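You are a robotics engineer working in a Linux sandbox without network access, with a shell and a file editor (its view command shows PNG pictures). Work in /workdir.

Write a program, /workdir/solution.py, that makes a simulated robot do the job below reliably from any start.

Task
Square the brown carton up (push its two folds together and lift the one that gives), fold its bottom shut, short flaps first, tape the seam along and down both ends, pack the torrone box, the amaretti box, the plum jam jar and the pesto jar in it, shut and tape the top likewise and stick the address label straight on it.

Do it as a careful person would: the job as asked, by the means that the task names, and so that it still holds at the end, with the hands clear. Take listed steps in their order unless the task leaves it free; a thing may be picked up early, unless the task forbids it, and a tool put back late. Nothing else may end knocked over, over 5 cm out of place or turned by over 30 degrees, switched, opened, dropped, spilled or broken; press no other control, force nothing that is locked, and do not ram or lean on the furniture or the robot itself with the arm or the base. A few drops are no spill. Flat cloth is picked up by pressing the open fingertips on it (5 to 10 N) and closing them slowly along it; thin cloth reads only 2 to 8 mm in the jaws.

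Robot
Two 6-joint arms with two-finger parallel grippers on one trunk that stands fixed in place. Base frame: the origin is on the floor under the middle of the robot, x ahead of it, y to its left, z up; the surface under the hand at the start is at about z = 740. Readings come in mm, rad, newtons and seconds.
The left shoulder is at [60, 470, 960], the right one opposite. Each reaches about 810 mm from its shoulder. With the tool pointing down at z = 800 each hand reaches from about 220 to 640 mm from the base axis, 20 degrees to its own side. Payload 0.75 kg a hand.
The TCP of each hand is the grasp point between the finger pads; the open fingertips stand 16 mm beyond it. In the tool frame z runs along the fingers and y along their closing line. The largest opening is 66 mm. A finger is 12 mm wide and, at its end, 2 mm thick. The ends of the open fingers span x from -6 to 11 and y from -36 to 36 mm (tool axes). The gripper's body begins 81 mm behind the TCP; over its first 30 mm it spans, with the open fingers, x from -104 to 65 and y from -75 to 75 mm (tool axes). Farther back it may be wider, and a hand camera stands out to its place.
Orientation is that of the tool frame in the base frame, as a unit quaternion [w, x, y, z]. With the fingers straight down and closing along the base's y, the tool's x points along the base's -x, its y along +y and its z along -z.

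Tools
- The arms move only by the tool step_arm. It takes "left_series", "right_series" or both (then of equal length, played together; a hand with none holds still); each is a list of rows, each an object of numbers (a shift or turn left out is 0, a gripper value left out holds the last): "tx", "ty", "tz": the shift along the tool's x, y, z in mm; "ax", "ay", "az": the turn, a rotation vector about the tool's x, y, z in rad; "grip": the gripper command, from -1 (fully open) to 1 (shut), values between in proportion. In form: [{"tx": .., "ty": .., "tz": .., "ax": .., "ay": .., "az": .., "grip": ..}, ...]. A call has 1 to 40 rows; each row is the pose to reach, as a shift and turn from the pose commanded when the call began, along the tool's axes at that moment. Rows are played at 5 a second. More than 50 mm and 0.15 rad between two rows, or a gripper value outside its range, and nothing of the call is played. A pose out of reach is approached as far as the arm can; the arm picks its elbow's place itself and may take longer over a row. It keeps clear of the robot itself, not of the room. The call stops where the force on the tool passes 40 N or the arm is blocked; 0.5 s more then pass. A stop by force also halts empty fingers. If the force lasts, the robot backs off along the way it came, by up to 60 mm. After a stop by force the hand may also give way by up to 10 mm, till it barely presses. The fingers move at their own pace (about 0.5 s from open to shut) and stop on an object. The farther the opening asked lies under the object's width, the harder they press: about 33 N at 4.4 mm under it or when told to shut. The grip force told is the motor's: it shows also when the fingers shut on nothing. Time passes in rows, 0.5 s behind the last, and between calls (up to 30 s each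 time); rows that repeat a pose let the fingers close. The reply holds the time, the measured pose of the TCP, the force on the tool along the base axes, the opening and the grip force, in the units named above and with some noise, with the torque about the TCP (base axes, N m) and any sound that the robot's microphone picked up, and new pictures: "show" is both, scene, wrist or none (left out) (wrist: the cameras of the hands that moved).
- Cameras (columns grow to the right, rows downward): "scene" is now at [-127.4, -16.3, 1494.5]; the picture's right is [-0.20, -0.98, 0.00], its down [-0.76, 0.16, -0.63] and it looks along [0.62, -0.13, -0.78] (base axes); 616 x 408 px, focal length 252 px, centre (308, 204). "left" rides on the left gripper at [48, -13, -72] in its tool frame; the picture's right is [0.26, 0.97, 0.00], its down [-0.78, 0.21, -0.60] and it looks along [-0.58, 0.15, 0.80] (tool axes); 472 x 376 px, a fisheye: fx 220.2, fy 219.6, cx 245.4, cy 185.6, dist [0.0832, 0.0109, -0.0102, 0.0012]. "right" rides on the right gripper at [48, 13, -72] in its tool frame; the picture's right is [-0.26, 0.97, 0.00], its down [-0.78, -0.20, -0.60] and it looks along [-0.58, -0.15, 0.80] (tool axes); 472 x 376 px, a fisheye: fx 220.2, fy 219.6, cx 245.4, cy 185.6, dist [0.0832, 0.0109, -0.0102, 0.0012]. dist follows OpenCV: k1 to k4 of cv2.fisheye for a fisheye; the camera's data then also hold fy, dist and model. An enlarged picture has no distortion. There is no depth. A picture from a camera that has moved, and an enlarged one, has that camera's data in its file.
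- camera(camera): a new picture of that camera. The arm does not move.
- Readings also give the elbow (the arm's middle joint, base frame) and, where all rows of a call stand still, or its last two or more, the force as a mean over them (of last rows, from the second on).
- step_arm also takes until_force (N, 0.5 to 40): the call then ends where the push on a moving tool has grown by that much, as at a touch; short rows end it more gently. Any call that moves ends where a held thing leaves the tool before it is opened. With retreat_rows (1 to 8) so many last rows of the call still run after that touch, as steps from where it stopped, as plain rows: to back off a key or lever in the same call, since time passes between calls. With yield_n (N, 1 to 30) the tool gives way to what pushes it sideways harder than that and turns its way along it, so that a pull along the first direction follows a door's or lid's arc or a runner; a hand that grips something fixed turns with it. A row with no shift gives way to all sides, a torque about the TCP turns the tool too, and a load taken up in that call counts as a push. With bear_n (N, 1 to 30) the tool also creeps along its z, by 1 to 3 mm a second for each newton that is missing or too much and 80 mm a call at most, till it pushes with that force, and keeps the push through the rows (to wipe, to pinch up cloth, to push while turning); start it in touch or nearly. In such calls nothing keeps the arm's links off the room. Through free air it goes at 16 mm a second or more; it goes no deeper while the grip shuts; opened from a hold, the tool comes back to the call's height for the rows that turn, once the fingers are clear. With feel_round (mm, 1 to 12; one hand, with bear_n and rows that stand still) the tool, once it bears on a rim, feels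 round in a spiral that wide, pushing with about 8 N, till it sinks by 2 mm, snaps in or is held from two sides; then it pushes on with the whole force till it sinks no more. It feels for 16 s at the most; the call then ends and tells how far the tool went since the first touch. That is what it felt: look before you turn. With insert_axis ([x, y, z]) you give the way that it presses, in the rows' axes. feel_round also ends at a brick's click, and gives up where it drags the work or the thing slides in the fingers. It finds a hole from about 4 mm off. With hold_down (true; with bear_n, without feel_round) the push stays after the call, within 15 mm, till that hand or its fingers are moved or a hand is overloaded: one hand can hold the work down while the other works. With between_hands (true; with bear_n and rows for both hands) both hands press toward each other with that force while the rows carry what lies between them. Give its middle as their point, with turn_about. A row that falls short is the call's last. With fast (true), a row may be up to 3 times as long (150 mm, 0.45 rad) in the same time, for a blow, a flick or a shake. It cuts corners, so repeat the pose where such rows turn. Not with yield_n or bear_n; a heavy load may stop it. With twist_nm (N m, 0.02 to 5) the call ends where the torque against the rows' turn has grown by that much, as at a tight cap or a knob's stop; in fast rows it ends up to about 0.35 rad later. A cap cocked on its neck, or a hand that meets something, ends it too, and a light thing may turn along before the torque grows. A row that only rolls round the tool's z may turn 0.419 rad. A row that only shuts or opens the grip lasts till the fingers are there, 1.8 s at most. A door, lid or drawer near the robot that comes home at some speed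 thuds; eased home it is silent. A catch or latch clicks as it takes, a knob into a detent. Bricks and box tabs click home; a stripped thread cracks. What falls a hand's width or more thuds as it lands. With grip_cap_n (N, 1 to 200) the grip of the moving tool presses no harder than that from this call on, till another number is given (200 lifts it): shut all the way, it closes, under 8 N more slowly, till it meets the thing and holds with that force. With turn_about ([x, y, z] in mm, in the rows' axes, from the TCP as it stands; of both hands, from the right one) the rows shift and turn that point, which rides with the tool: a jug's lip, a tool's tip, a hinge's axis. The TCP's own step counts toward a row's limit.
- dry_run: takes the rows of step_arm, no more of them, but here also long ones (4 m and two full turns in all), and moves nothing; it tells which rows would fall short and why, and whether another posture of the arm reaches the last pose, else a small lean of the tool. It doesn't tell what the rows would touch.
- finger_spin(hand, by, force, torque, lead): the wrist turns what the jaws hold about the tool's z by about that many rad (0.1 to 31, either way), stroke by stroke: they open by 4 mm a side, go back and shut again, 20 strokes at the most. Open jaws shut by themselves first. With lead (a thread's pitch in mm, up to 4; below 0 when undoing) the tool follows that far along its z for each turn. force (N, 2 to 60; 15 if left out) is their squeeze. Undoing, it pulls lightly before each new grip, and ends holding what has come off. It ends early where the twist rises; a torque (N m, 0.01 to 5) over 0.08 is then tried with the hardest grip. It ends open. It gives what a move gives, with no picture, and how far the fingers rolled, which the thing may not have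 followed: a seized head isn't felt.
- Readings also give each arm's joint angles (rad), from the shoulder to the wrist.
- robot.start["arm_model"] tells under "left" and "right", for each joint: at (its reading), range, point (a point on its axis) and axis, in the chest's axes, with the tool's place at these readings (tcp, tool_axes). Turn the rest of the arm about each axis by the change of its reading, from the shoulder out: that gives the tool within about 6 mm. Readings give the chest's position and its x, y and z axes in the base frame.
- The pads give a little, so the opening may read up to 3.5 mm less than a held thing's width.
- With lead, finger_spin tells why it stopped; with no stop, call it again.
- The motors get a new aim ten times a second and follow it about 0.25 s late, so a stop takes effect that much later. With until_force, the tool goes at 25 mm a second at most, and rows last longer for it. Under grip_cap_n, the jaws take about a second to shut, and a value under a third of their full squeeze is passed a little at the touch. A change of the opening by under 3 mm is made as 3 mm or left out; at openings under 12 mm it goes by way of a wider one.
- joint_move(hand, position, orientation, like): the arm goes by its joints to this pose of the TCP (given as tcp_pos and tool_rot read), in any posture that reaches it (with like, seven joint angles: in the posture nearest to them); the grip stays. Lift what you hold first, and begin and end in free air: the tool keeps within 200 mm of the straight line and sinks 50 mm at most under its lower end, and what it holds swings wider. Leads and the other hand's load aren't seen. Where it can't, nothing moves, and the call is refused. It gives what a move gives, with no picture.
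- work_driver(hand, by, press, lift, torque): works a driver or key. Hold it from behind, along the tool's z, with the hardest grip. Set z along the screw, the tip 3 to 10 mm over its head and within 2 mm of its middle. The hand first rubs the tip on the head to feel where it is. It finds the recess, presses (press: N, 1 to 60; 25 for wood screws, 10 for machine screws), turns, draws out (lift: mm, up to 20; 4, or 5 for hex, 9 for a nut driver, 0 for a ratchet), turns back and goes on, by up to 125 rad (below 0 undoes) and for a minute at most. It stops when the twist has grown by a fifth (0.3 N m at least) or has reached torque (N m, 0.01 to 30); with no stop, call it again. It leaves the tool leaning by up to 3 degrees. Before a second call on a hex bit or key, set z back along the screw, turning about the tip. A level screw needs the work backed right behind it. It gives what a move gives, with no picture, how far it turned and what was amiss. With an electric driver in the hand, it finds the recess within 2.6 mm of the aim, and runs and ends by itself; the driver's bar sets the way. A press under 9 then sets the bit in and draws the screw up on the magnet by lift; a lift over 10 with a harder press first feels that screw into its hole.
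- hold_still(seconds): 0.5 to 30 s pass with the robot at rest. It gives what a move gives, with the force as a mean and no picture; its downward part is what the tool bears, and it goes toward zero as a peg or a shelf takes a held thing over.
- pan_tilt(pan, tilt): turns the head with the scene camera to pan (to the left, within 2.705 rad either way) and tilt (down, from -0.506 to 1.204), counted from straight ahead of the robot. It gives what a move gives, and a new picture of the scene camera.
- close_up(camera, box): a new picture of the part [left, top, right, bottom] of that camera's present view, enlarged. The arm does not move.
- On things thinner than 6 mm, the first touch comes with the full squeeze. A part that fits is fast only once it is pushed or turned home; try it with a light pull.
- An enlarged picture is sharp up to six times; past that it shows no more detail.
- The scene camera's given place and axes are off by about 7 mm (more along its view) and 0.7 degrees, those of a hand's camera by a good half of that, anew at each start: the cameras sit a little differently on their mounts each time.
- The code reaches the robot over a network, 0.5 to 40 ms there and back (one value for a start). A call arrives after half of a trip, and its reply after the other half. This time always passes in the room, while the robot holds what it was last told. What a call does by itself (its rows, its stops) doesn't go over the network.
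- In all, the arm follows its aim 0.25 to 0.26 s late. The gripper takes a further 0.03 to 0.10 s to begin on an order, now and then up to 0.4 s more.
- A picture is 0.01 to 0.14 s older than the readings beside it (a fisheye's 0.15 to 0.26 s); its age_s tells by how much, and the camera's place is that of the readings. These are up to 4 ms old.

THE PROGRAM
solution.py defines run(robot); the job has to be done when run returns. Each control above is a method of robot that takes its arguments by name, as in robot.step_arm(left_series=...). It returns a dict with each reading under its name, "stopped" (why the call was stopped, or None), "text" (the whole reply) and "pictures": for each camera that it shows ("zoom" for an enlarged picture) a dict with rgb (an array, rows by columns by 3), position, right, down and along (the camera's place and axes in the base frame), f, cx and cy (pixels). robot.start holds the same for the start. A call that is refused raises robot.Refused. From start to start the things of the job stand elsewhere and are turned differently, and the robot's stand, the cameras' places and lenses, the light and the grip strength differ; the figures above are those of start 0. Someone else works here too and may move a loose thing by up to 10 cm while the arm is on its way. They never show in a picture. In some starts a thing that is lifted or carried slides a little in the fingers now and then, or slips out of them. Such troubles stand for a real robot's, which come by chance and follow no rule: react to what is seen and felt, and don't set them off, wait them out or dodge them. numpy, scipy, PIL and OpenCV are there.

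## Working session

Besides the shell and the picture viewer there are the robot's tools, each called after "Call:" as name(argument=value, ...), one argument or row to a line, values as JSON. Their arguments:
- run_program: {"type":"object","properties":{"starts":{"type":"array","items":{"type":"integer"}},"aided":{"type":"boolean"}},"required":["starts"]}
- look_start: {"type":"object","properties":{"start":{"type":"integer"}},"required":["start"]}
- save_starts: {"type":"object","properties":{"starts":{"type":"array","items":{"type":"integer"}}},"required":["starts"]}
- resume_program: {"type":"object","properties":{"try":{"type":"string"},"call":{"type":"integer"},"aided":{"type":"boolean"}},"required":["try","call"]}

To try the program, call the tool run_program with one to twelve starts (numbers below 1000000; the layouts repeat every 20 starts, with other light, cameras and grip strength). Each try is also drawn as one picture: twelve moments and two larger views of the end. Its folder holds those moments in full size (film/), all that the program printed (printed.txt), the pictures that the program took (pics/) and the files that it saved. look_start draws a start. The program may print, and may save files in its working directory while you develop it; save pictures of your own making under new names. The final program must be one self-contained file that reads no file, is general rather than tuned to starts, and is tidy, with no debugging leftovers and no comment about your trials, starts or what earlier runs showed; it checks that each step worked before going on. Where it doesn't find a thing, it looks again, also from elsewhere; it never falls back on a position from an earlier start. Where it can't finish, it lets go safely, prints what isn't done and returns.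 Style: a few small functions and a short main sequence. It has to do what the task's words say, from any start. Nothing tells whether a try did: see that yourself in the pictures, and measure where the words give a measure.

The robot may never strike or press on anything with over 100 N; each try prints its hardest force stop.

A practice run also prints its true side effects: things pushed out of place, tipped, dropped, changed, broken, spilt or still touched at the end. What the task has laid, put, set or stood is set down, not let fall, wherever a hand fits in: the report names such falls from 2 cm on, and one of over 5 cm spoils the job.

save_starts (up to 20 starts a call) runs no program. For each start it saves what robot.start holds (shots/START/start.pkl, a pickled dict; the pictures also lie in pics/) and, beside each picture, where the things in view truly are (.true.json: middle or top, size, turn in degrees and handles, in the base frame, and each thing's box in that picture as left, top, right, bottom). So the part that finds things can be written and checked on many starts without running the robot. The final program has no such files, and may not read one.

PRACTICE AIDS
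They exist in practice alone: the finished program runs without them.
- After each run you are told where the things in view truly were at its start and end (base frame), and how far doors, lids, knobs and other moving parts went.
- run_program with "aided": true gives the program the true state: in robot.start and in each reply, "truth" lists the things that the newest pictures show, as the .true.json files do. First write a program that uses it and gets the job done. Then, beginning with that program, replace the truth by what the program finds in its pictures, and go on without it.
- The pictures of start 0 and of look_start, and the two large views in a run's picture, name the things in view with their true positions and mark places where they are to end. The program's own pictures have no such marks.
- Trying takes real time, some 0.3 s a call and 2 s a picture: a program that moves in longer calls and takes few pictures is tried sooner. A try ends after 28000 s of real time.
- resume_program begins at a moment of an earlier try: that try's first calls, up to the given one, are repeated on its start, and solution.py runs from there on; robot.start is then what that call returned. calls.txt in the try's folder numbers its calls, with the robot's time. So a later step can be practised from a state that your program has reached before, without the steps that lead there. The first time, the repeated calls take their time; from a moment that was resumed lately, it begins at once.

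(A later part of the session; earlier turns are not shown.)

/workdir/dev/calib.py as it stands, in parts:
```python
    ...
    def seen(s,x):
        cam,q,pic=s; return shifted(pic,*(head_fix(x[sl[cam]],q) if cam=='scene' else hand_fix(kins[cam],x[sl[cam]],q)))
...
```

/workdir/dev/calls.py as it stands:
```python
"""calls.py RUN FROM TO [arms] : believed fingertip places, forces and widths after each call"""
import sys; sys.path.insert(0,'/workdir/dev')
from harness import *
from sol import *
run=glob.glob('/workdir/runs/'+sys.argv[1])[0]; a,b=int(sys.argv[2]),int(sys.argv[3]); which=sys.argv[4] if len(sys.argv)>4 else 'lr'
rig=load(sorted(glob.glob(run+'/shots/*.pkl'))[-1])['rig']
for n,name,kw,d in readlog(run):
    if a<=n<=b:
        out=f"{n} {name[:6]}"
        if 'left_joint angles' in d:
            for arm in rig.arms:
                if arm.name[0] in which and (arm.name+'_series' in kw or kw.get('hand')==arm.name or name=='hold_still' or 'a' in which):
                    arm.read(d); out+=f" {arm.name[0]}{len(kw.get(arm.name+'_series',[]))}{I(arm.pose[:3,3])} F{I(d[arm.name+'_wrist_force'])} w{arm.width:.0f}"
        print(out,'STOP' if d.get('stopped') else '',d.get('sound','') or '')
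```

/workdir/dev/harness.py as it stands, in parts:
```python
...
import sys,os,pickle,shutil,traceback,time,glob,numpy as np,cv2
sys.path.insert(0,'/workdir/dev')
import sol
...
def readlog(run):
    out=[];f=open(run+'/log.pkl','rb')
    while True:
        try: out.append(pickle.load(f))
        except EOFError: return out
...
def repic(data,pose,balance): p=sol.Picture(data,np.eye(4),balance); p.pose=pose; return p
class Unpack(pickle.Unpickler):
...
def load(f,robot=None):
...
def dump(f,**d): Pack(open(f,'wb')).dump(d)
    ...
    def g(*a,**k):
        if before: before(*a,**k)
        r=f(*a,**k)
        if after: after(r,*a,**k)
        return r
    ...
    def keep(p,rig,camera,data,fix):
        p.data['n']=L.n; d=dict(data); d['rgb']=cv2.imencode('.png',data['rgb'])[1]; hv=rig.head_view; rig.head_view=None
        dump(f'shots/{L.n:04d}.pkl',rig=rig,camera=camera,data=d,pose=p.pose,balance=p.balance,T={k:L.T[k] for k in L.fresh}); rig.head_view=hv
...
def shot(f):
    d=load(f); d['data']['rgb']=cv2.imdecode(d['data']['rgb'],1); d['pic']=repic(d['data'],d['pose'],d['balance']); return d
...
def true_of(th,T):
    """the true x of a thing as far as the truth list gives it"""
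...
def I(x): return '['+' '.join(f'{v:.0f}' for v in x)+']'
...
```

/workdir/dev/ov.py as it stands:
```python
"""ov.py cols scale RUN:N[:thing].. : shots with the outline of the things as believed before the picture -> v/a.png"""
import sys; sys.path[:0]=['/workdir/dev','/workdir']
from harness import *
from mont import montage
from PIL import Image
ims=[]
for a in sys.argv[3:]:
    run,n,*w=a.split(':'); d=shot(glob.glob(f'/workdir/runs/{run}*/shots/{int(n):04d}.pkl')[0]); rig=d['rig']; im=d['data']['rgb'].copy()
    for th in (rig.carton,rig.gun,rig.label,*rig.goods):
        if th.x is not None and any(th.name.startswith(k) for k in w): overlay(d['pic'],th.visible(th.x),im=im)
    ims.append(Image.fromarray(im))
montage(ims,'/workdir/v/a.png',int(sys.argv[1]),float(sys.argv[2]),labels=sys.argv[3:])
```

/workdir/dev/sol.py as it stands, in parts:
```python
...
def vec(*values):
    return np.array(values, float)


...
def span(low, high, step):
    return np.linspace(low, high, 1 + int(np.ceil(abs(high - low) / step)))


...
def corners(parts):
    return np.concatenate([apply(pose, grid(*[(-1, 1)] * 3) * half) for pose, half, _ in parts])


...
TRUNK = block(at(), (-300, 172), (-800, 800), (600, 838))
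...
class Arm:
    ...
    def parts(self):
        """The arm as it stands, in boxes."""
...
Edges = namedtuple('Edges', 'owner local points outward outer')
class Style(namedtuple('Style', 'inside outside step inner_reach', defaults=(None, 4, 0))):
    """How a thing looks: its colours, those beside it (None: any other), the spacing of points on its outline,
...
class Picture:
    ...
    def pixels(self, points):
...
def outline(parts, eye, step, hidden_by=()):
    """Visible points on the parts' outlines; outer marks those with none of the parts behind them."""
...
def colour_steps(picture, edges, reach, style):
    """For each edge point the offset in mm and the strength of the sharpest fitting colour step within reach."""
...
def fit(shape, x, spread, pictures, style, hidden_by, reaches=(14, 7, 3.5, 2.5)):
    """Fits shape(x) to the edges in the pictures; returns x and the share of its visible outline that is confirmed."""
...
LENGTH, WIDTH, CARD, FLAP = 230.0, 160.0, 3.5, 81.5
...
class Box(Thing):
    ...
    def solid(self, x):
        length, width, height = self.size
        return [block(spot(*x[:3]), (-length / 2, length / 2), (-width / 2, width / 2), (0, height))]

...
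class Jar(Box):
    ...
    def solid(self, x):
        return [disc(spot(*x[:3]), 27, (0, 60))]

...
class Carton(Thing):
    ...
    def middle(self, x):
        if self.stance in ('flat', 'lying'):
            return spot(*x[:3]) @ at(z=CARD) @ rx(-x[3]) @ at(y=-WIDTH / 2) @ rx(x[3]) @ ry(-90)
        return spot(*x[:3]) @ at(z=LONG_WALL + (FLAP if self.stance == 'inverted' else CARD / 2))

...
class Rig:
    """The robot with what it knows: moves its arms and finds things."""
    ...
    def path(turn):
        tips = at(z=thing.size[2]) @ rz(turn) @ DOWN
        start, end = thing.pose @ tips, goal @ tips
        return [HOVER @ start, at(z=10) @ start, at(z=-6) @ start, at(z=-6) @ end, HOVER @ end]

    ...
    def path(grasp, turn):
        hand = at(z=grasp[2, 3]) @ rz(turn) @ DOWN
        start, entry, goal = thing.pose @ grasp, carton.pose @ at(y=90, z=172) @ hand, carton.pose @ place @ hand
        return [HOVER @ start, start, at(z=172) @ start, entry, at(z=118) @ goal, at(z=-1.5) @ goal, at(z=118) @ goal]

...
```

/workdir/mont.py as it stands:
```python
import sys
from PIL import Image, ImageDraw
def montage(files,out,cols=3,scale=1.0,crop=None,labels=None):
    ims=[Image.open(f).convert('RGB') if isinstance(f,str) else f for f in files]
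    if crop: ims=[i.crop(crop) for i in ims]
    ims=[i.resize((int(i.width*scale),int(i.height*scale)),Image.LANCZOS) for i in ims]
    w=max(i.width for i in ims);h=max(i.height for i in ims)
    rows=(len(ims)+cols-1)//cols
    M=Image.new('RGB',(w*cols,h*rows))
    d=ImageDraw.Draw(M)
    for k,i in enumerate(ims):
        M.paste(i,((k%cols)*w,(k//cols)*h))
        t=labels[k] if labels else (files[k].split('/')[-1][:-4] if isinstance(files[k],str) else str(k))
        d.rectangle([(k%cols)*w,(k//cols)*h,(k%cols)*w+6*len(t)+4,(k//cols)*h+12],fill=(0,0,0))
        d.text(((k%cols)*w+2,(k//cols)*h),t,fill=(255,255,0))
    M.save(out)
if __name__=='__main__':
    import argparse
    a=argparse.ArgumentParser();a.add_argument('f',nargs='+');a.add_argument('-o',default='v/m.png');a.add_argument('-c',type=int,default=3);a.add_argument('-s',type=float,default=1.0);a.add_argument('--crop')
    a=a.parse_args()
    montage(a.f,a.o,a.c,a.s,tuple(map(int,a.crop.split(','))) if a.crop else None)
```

View /workdir/v/a.png

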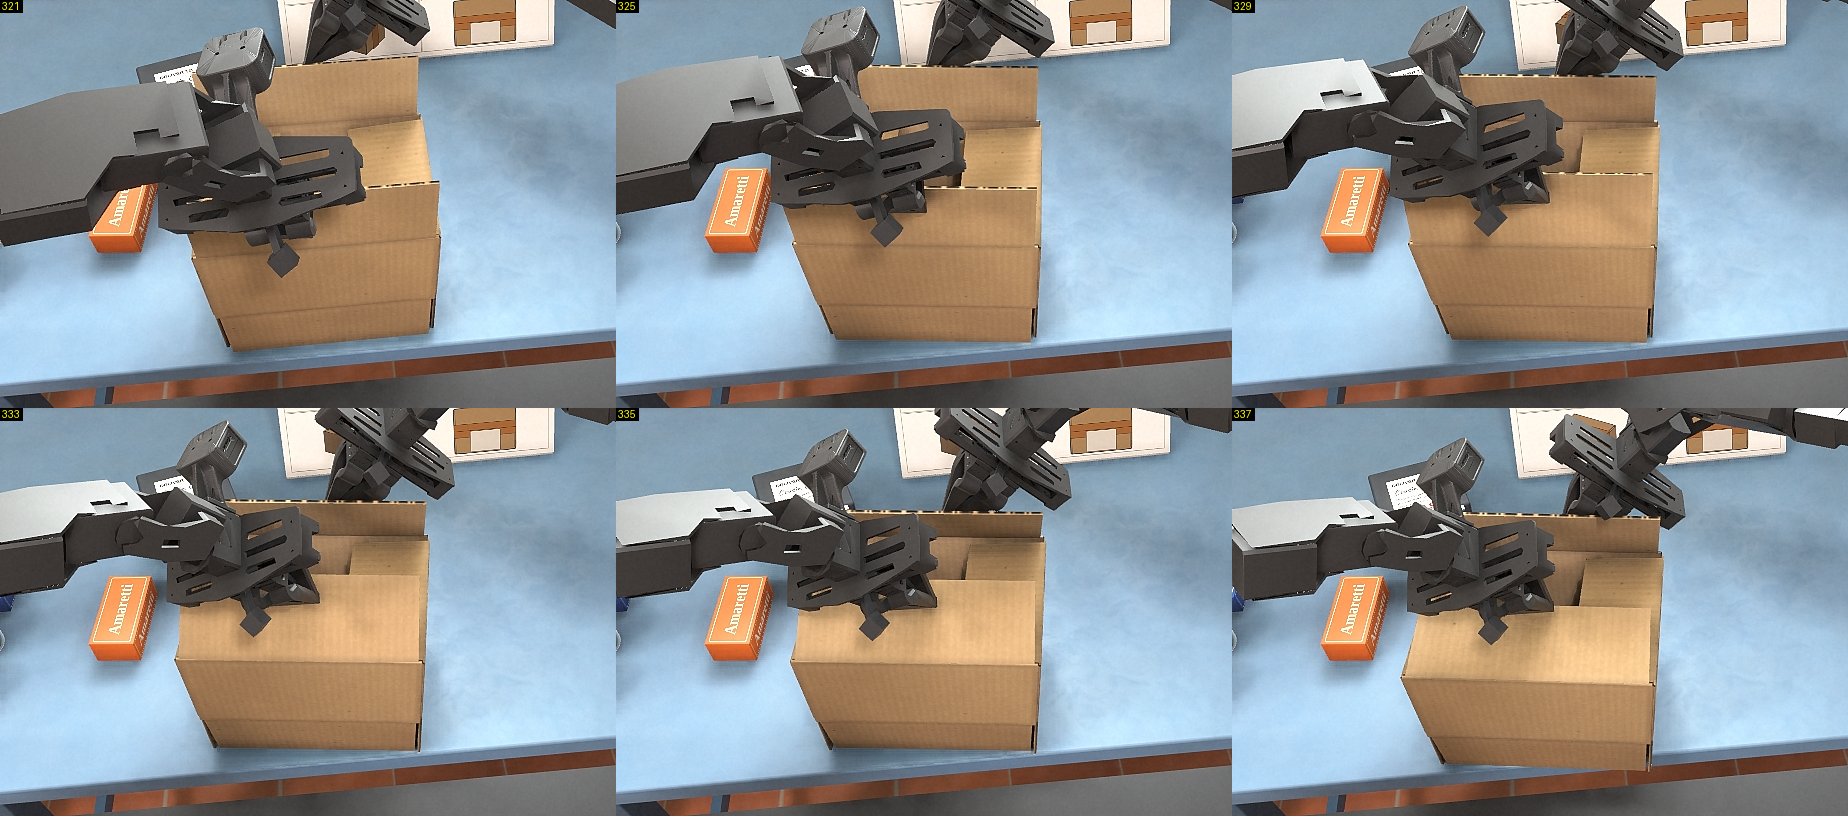

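```bash
cd /workdir
cat > dev/flapdata.py <<'E'
import sys; sys.path.insert(0,'/workdir/dev')
from harness import *
from sol import *
out=[]
for f in sorted(glob.glob('/workdir/runs/07[4-9]*/shots/*.pkl')+glob.glob('/workdir/runs/08*/shots/*.pkl')+glob.glob('/workdir/runs/09*/shots/*.pkl')):
    try: d=load(f)
    except Exception as e: continue
    rig=d['rig']; c=rig.carton; T=d['T']
    if d['camera']!='scene' or c.stance in('flat','lying') or 'C' not in T or d['data']['f']<300: continue
    names=['front bottom','right bottom','back bottom','left bottom'] if c.stance=='inverted' else ['back top','right top','front top','left top']
    fl=[T.get(f'C {n} flap',{}).get('now',np.nan) for n in names]
    p=repic(d['data'],d['pose'],d['balance']); px=p.pixels(corners(c.solid(c.x)))
    if px.min()<-60 or px[:,0].max()>680 or px[:,1].max()>470: continue
    out.append((f,true_of(c,T),vec(*fl)))
pickle.dump(out,open('/workdir/state/flapdata.pkl','wb')); print(len(out))
E
python3 dev/flapdata.py; cat > dev/flaptest.py <<'E'
import sys; sys.path.insert(0,'/workdir/dev')
from harness import *
from sol import *
D=pickle.load(open('/workdir/state/flapdata.pkl','rb')); seen=set()
for f,t,fl in D:
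    key=(f.split('/')[3][4:],tuple(np.nan_to_num(fl/4).round()),tuple((t/6).round()))
    if key in seen: continue
    seen.add(key); d=shot(f); rig=d['rig']; c=rig.carton; p=d['pic']
    x=np.r_[t+(4,2,0),c.x[3] if abs(c.x[3]-90)<4 else 89,np.where(np.isnan(fl),c.x[4:],fl)]; hid=[TRUNK,*rig.left.parts(),*rig.right.parts()]
    t0=time.time(); y,share=fit(c.visible,x,c.spread,[p],c.style,hid); t1=time.time(); est=[]
    for w in range(4):
        sc=[]
        for a in span(-80,120,4):
            z=y.copy(); z[4+w]=a; parts=c.solid(z); part=parts.pop(3*w+1)
            e=outline([part],p.eye,6,hid+parts); keep=e.local[:,2]>-FLAP/2+8; e=Edges(*(v[keep] for v in e))
            if keep.sum()<8: sc.append(0); continue
            o,s=colour_steps(p,e,3,Style(is_lit_card,anything)); sc.append(np.minimum(s/20,1).sum()/(len(s)+10))
        est.append((span(-80,120,4)[np.argmax(sc)],max(sc)))
    print(f.split('/')[3][:11],f[-8:-4],c.stance[:3],f'{share:.2f}',' '.join(f"{a:4.0f}>{b:4.0f}({s:.1f}){'*' if abs(a-b)>10 else ' '}" for a,(b,s) in zip(fl,est)))
print(t1-t0,time.time()-t1)
E
python3 dev/flaptest.py > /tmp/ft.txt; wc -l /tmp/ft.txt; grep -v '^085' /tmp/ft.txt | tail -75
```

```text
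190
79 /tmp/ft.txt
074_start6 0316 inv 0.88   53>  44(0.9)    94>   4(0.7)*   53>  52(0.9)    95>  80(0.5)*
074_start6 0331 inv 0.75   53>  52(0.9)    94>  80(0.4)*   53>  52(0.9)    95> -20(0.7)*
074_start6 0357 inv 0.88   90>  84(0.8)    94>  40(0.6)*   90>  84(0.7)    95> -24(0.6)*
074_start6 0379 inv 0.72   53>  48(0.9)    94>  76(0.6)*   53>  52(0.9)   nan>  -4(0.7) 
075_start6 0389 inv 0.48   53>  52(0.7)    94>  72(0.5)*   87>  84(0.5)    95> -12(0.6)*
075_start6 0391 inv 0.52   53>  56(0.7)    94>  80(0.5)*   87>  84(0.7)    95> -28(0.6)*
077_start6 0331 inv 0.80   53>  52(0.9)    94>  76(0.5)*   53>  52(0.9)    95> -16(0.6)*
079_start6 0360 inv 0.98   90>  88(0.8)    94>  40(0.6)*   90>  88(0.8)    95> -24(0.6)*
079_start6 0410 inv 0.74   90>  52(0.8)*   94>   8(0.6)*   90>  72(0.9)*   95>  12(0.5)*
079_start6 0429 upr 0.93    1>   0(0.9)     0>   0(0.8)    -0>   0(0.9)    -0>   0(0.8) 
079_start6 0445 upr 0.86  -62> -60(0.9)     0>   0(0.8)   -64> -68(0.9)    -0>   0(0.8) 
079_start6 0455 upr 0.74  -62> -60(0.9)   -67> -64(0.8)   -64> -60(0.9)   -67> -64(0.8) 
080_start6 0445 upr 0.85  -65> -64(0.9)     0>   0(0.8)   -63> -68(0.9)    -0>   8(0.7) 
080_start6 0455 upr 0.71  -65> -64(0.9)   -68> -64(0.8)   -63> -68(0.9)   -66> -64(0.8) 
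081_start6 0531 upr 0.87  -64> -64(0.4)   -67>  84(0.2)*  -63> -68(0.6)   -58> -56(0.8) 
081_start6 0540 upr 0.81  -64> -64(0.9)   -67> -68(0.8)   -63> -60(0.8)   nan> -56(0.8) 
082_start19 0366 inv 0.99   53>  48(0.9)    97>   4(0.6)*   53>  52(0.9)    93> 112(0.5)*
082_start19 0381 inv 0.89   53>  52(0.9)    97>  32(0.5)*   53>  52(0.9)    93> -28(0.5)*
082_start19 0411 inv 0.92   90>  84(0.8)    97>  40(0.7)*   90>  88(0.8)    93> -24(0.5)*
082_start19 0444 inv 0.90   90> -20(0.5)*   97>  40(0.7)*   90>  88(0.7)    93> -28(0.7)*
082_start19 0457 inv 0.86   90>  52(0.8)*   97>   8(0.5)*   90>  72(0.8)*   93>  12(0.5)*
082_start19 0475 upr 1.00    1>   0(0.9)     0>   0(0.8)    -1>  -4(0.9)     0>   0(0.8) 
082_start19 0491 upr 0.94  -62> -60(0.9)    -0>   0(0.8)   -65> -64(0.9)     0>   0(0.8) 
082_start19 0500 upr 0.84  -62> -60(0.9)   -66> -64(0.8)   -64> -68(0.9)   -67> -64(0.8) 
082_start19 0603 upr 0.88  nan> -60(0.9)   -66> -64(0.8)   -64> -68(0.9)   -67> -64(0.8) 
082_start19 0610 upr 0.97  -62> -60(0.9)    93>  92(0.8)   -64> -68(0.9)    87>  84(0.8) 
082_start19 0615 upr 0.99  -62> -56(0.8)    93>  92(0.8)   -64> -68(0.9)    87>  84(0.8) 
082_start19 0622 upr 0.99   48>  40(0.9)    93> 104(0.6)*   46>  44(0.9)    89>  80(0.5) 
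082_start19 0637 upr 0.97   48>  44(0.9)    93>  92(0.5)    46>  44(0.9)    89>  84(0.5) 
082_start19 0663 upr 0.88   90>  88(0.8)   nan>  40(0.6)    90>  84(0.8)    90> -24(0.6)*
082_start19 0686 upr 0.96   48>  40(0.9)    93> 104(0.6)*   46>  72(0.9)*  nan>  84(0.6) 
083_start19 0670 upr 0.88   90>  88(0.8)   nan>  40(0.6)    90>  84(0.8)    90> -24(0.6)*
083_start19 0695 upr 0.63   90>  84(0.4)    93>  80(0.4)*   90>  88(0.5)    90> -24(0.7)*
083_start19 0759 upr 0.90   90>  88(0.6)    93>  68(0.5)*   90>  88(0.6)    90> -24(0.5)*
084_start1 0297 inv 0.98    0>  -4(0.9)    -0>   0(0.8)     0>   0(0.9)     0>   0(0.8) 
084_start1 0312 inv 0.99    0>  -4(0.9)    96> 100(0.7)     0>   0(0.9)    93>  92(0.7) 
084_start1 0324 inv 0.81   38>  28(0.8)*   96> 100(0.6)     9>  12(0.9)    92>  88(0.7) 
084_start1 0343 inv 0.77   38>  36(0.9)    96>  92(0.6)    10>   8(0.9)    92>  92(0.7) 
084_start1 0361 inv 0.80   38>  36(0.9)    96>  92(0.6)    10>  12(0.8)    92>  92(0.7) 
084_start1 0394 inv 0.67   44>  48(0.8)    96>  40(0.5)*   10>  12(0.6)    92>  20(0.3)*
084_start1 0422 inv 0.00   -1> -80(0.0)*   96> -80(0.0)*    7> -80(0.0)*   92> -80(0.0)*
084_start1 0435 inv 0.00    2> -80(0.0)*   96> -80(0.0)*    7> -80(0.0)*   92> -80(0.0)*
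084_start2 0303 inv 0.93    0>  -4(0.9)     0>   0(0.8)     0>   0(0.8)     0>   0(0.8) 
084_start2 0318 inv 0.95   -1>  -4(0.9)    94>  92(0.7)    -1>   0(0.9)    96> 100(0.7) 
084_start2 0330 inv 0.98   53>  48(0.9)    94>   4(0.7)*   53>  52(0.9)    96> 120(0.4)*
084_start2 0347 inv 0.92   53>  52(0.9)    94>  40(0.5)*   53>  52(0.9)    96> -28(0.7)*
084_start2 0379 inv 0.98   90>  84(0.8)    94>  40(0.6)*   90>  84(0.7)    96> -28(0.6)*
084_start2 0419 inv 0.95   90> -16(0.6)*   94>  44(0.7)*   90>  28(0.7)*   96> -28(0.5)*
084_start2 0432 inv 0.91   90>  56(0.8)*   94>   8(0.5)*   90>  72(0.8)*   96>  12(0.4)*
084_start2 0450 upr 0.99    1>   0(0.9)     0>   0(0.8)    -0>   0(0.9)    -0>   0(0.8) 
084_start2 0466 upr 0.96  -62> -60(0.9)     0>   0(0.8)   -63> -56(0.9)    -0>   0(0.8) 
084_start2 0469 upr 0.98  -62> -60(0.9)     0>   0(0.8)   -63> -60(0.9)    -0>   0(0.8) 
084_start2 0476 upr 0.92  -62> -60(0.9)   -67> -64(0.8)   -63> -68(0.9)   -66> -64(0.8) 
084_start2 0501 upr 0.90  -62> -60(0.9)   -67> -64(0.8)   -63> -64(0.9)   -66> -64(0.8) 
084_start2 0560 upr 0.86  -62> -64(0.9)   -67> -72(0.8)   -63> -72(0.9)   -66> -72(0.8) 
084_start2 0594 upr 0.90  -62> -60(0.9)   -67> -64(0.8)   nan> -68(0.9)   -66> -64(0.8) 
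084_start2 0599 upr 0.98  -62> -60(0.9)    92>  92(0.8)   -63> -64(0.9)    87>  84(0.8) 
084_start2 0611 upr 0.99   48>  44(0.9)    92> 104(0.6)*   47>  44(0.9)    89>   8(0.5)*
084_start2 0626 upr 0.94   48>  44(0.9)    92>  92(0.5)    47>  44(0.9)    89>  84(0.6) 
084_start2 0654 upr 0.92   48>  48(0.8)    92>  92(0.5)    47>  48(0.7)    89> -28(0.5)*
084_start2 0657 upr 0.87   90>  88(0.8)   nan>  40(0.6)    90>  84(0.8)    90> -24(0.6)*
084_start2 0710 upr 0.82   90> 116(0.4)*   92>  40(0.6)*   90>  88(0.6)    90> -28(0.7)*
084_start3 0321 inv 0.91    0>  -4(0.9)     0>   0(0.8)     0>  -4(0.9)    -0>   0(0.8) 
084_start3 0337 inv 0.93   -1>  -4(0.9)    96> 100(0.6)    -1>  -4(0.9)    95>  96(0.6) 
084_start3 0349 inv 0.94   53>  48(0.9)    96>  84(0.5)*   53>  52(0.9)    95>  80(0.4)*
084_start3 0366 inv 0.97   53>  52(0.9)    96>  80(0.4)*   53>  52(0.8)    95>  76(0.5)*
084_start3 0408 inv 0.98   90>  84(0.8)    96>  40(0.5)*   90>  84(0.7)    95> -20(0.5)*
084_start3 0459 inv 0.80   90>  56(0.8)*   96>   8(0.4)*   90>  72(0.8)*   95>  12(0.5)*
084_start3 0494 upr 0.90  -62> -60(0.9)     0>   0(0.8)   -62> -68(0.9)    -0>   0(0.7) 
084_start3 0504 upr 0.89  -62> -60(0.9)   -66> -64(0.8)   -62> -64(0.9)   -67> -64(0.8) 
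0.10196208953857422 0.3991682529449463
```

```bash
cd /workdir && python3 dev/calls.py 084_start3 506 523 l | cut -c1-90; python3 - <<'E'
import sys; sys.path.insert(0,'/workdir/dev')
from harness import *
from sol import *
for n,name,kw,d in readlog('/workdir/runs/084_start3'):
    if 520<=n<=522: print(n,np.round(d['left_joint angles'],2).tolist(),[l[:300] for l in d['text'].split('\n') if not re.match(r'(time|left|right|chest|head)',l)])
d=shot('/workdir/runs/084_start3/shots/0523.pkl') if os.path.exists('/workdir/runs/084_start3/shots/0523.pkl') else None
print(I(d['rig'].carton.x),[ (g.name,I(g.x)) for g in d['rig'].goods], I(d['rig'].packing_place[:3,3]))
E
ls runs/084_start4/shots | tail -22 | tr '\n' ' '; python3 dev/ov.py 4 1 084_start4:137:t 084_start4:147:t 084_start4:150:t 084_start3:523:c 084_start4:165:t 084_start4:175:t 084_start8:135:t 084_start8:218:pe
```

```text
506 close_  
507 close_  
508 step_a l1[320 288 984] F[5 -3 -0] w66  
509 joint_ l0[577 406 833] F[-10 1 1] w66  
510 hold_s l0[578 406 834] F[-10 1 0] w66  
511 camera  
512 step_a l3[583 400 796] F[0 0 1] w66  
513 step_a l1[580 399 792] F[3 -1 1] w66  
514 step_a l1[580 398 793] F[-2 1 -1] w66  
515 hold_s l0[580 398 793] F[1 0 -1] w66  
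516 camera  
517 step_a l3[580 400 758] F[2 -1 2] w66  
518 step_a l1[579 400 756] F[1 0 3] w44  
519 step_a l10[578 398 928] F[-0 -0 -5] w44  
520 step_a l21[343 -39 885] F[-8 13 -3] w44  
521 step_a l1[342 -40 880] F[7 -12 -0] w44  
522 step_a l1[337 -40 879] F[10 -16 -1] w44  
523 camera  
520 [1.07, 1.02, 0.0, 0.44, -0.04, 1.69, 1.21] []
521 [1.07, 1.03, 0.0, 0.44, -0.04, 1.69, 1.22] []
522 [1.08, 1.0, 0.0, 0.5, -0.04, 1.66, 1.21] []
[335 14 4 92 -59 -66 -60 -68] [('torrone box', '[580 399 -0]'), ('amaretti box', '[431 383 0]'), ('plum jam jar', '[581 309 -0]'), ('pesto jar', '[246 384 -0]')] [325 9 740]
0105.pkl 0106.pkl 0107.pkl 0108.pkl 0109.pkl 0111.pkl 0115.pkl 0118.pkl 0132.pkl 0133.pkl 0137.pkl 0142.pkl 0143.pkl 0147.pkl 0150.pkl 0160.pkl 0161.pkl 0165.pkl 0170.pkl 0171.pkl 0175.pkl 0176.pkl 
```

View /workdir/v/a.png

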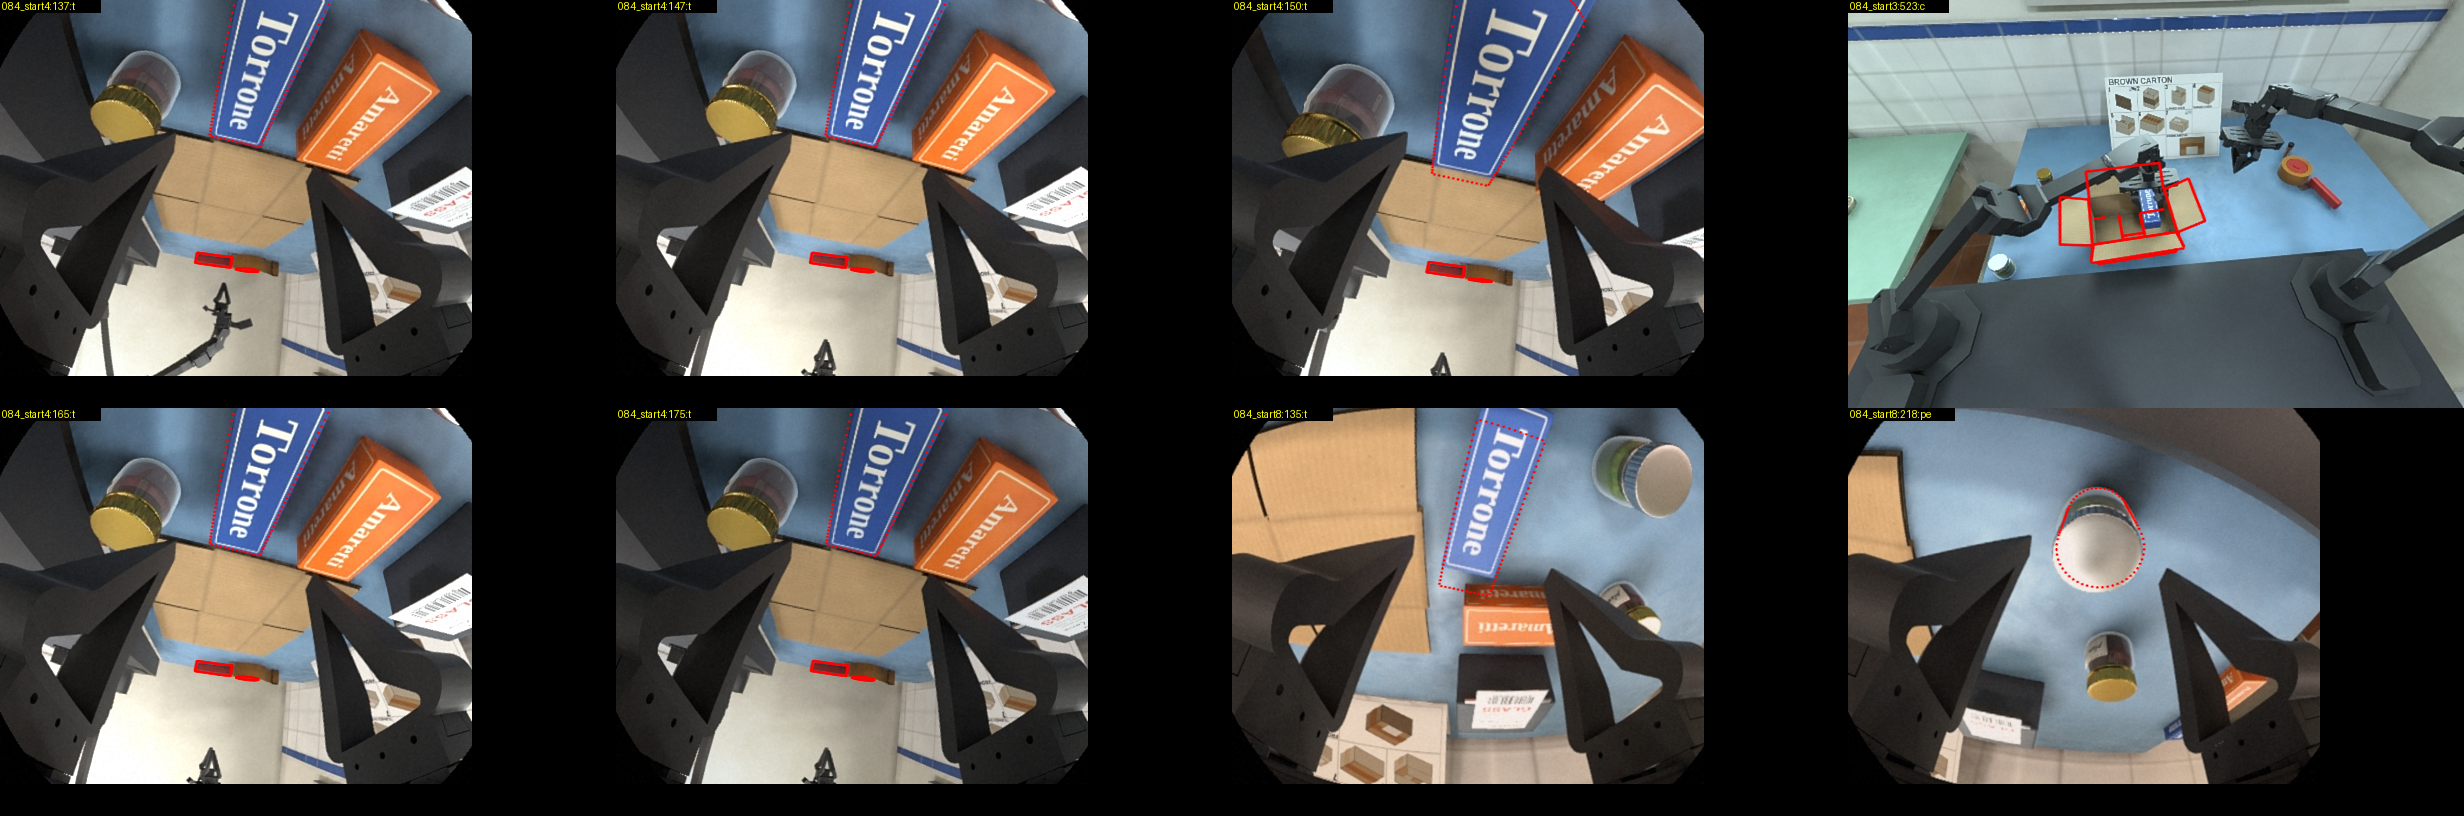

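```bash
cd /workdir && ls runs/084_start8/shots | tail -14 | tr '\n' ' '; python3 - <<'E'
import sys; sys.path.insert(0,'/workdir/dev')
from harness import *
for f in sorted(glob.glob('/workdir/runs/084_start8/shots/*.pkl'))[-8:]:
    d=load(f); print(f[-8:],d['camera'],d['T'].get('pesto jar'),I(d['rig'].goods[3].x))
E
python3 dev/ov.py 3 1 $(ls runs/084_start8/shots | tail -7 | head -6 | sed 's/.pkl/:pe/;s/^0/084_start8:/')
```

```text
0231.pkl 0232.pkl 0233.pkl 0234.pkl 0235.pkl 0236.pkl 0237.pkl 0238.pkl 0239.pkl 0240.pkl 0241.pkl 0245.pkl 0250.pkl 0254.pkl 0237.pkl scene {'name': 'pesto jar', 'centre': [236.0, 172.0, 767.0], 'size': [54.0, 54.0, 60.0], 'yaw': -179.0, 'tilt': 94, 'foot_top_z': [733.0, 801.0]} [240 106 0]
0238.pkl scene {'name': 'pesto jar', 'centre': [236.0, 172.0, 767.0], 'size': [54.0, 54.0, 60.0], 'yaw': -179.0, 'tilt': 94, 'foot_top_z': [733.0, 801.0]} [240 106 0]
0239.pkl scene {'name': 'pesto jar', 'centre': [236.0, 172.0, 767.0], 'size': [54.0, 54.0, 60.0], 'yaw': -179.0, 'tilt': 94, 'foot_top_z': [733.0, 801.0]} [240 106 0]
0240.pkl scene {'name': 'pesto jar', 'centre': [236.0, 172.0, 767.0], 'size': [54.0, 54.0, 60.0], 'yaw': -179.0, 'tilt': 94, 'foot_top_z': [733.0, 801.0]} [240 106 0]
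0241.pkl scene {'name': 'pesto jar', 'centre': [236.0, 172.0, 767.0], 'size': [54.0, 54.0, 60.0], 'yaw': -179.0, 'tilt': 94, 'foot_top_z': [733.0, 801.0]} [224 166 0]
0245.pkl left {'name': 'pesto jar', 'centre': [236.0, 172.0, 767.0], 'size': [54.0, 54.0, 60.0], 'yaw': -179.0, 'tilt': 94, 'foot_top_z': [733.0, 801.0]} [224 166 0]
0250.pkl left {'name': 'pesto jar', 'centre': [236.0, 172.0, 767.0], 'size': [54.0, 54.0, 60.0], 'yaw': -179.0, 'tilt': 94, 'foot_top_z': [733.0, 801.0]} [226 165 -0]
0254.pkl scene {'name': 'pesto jar', 'centre': [235.0, 172.0, 766.0], 'size': [54.0, 54.0, 60.0], 'yaw': -179.0, 'tilt': 94, 'foot_top_z': [733.0, 799.0]} [221 165 -0]
```

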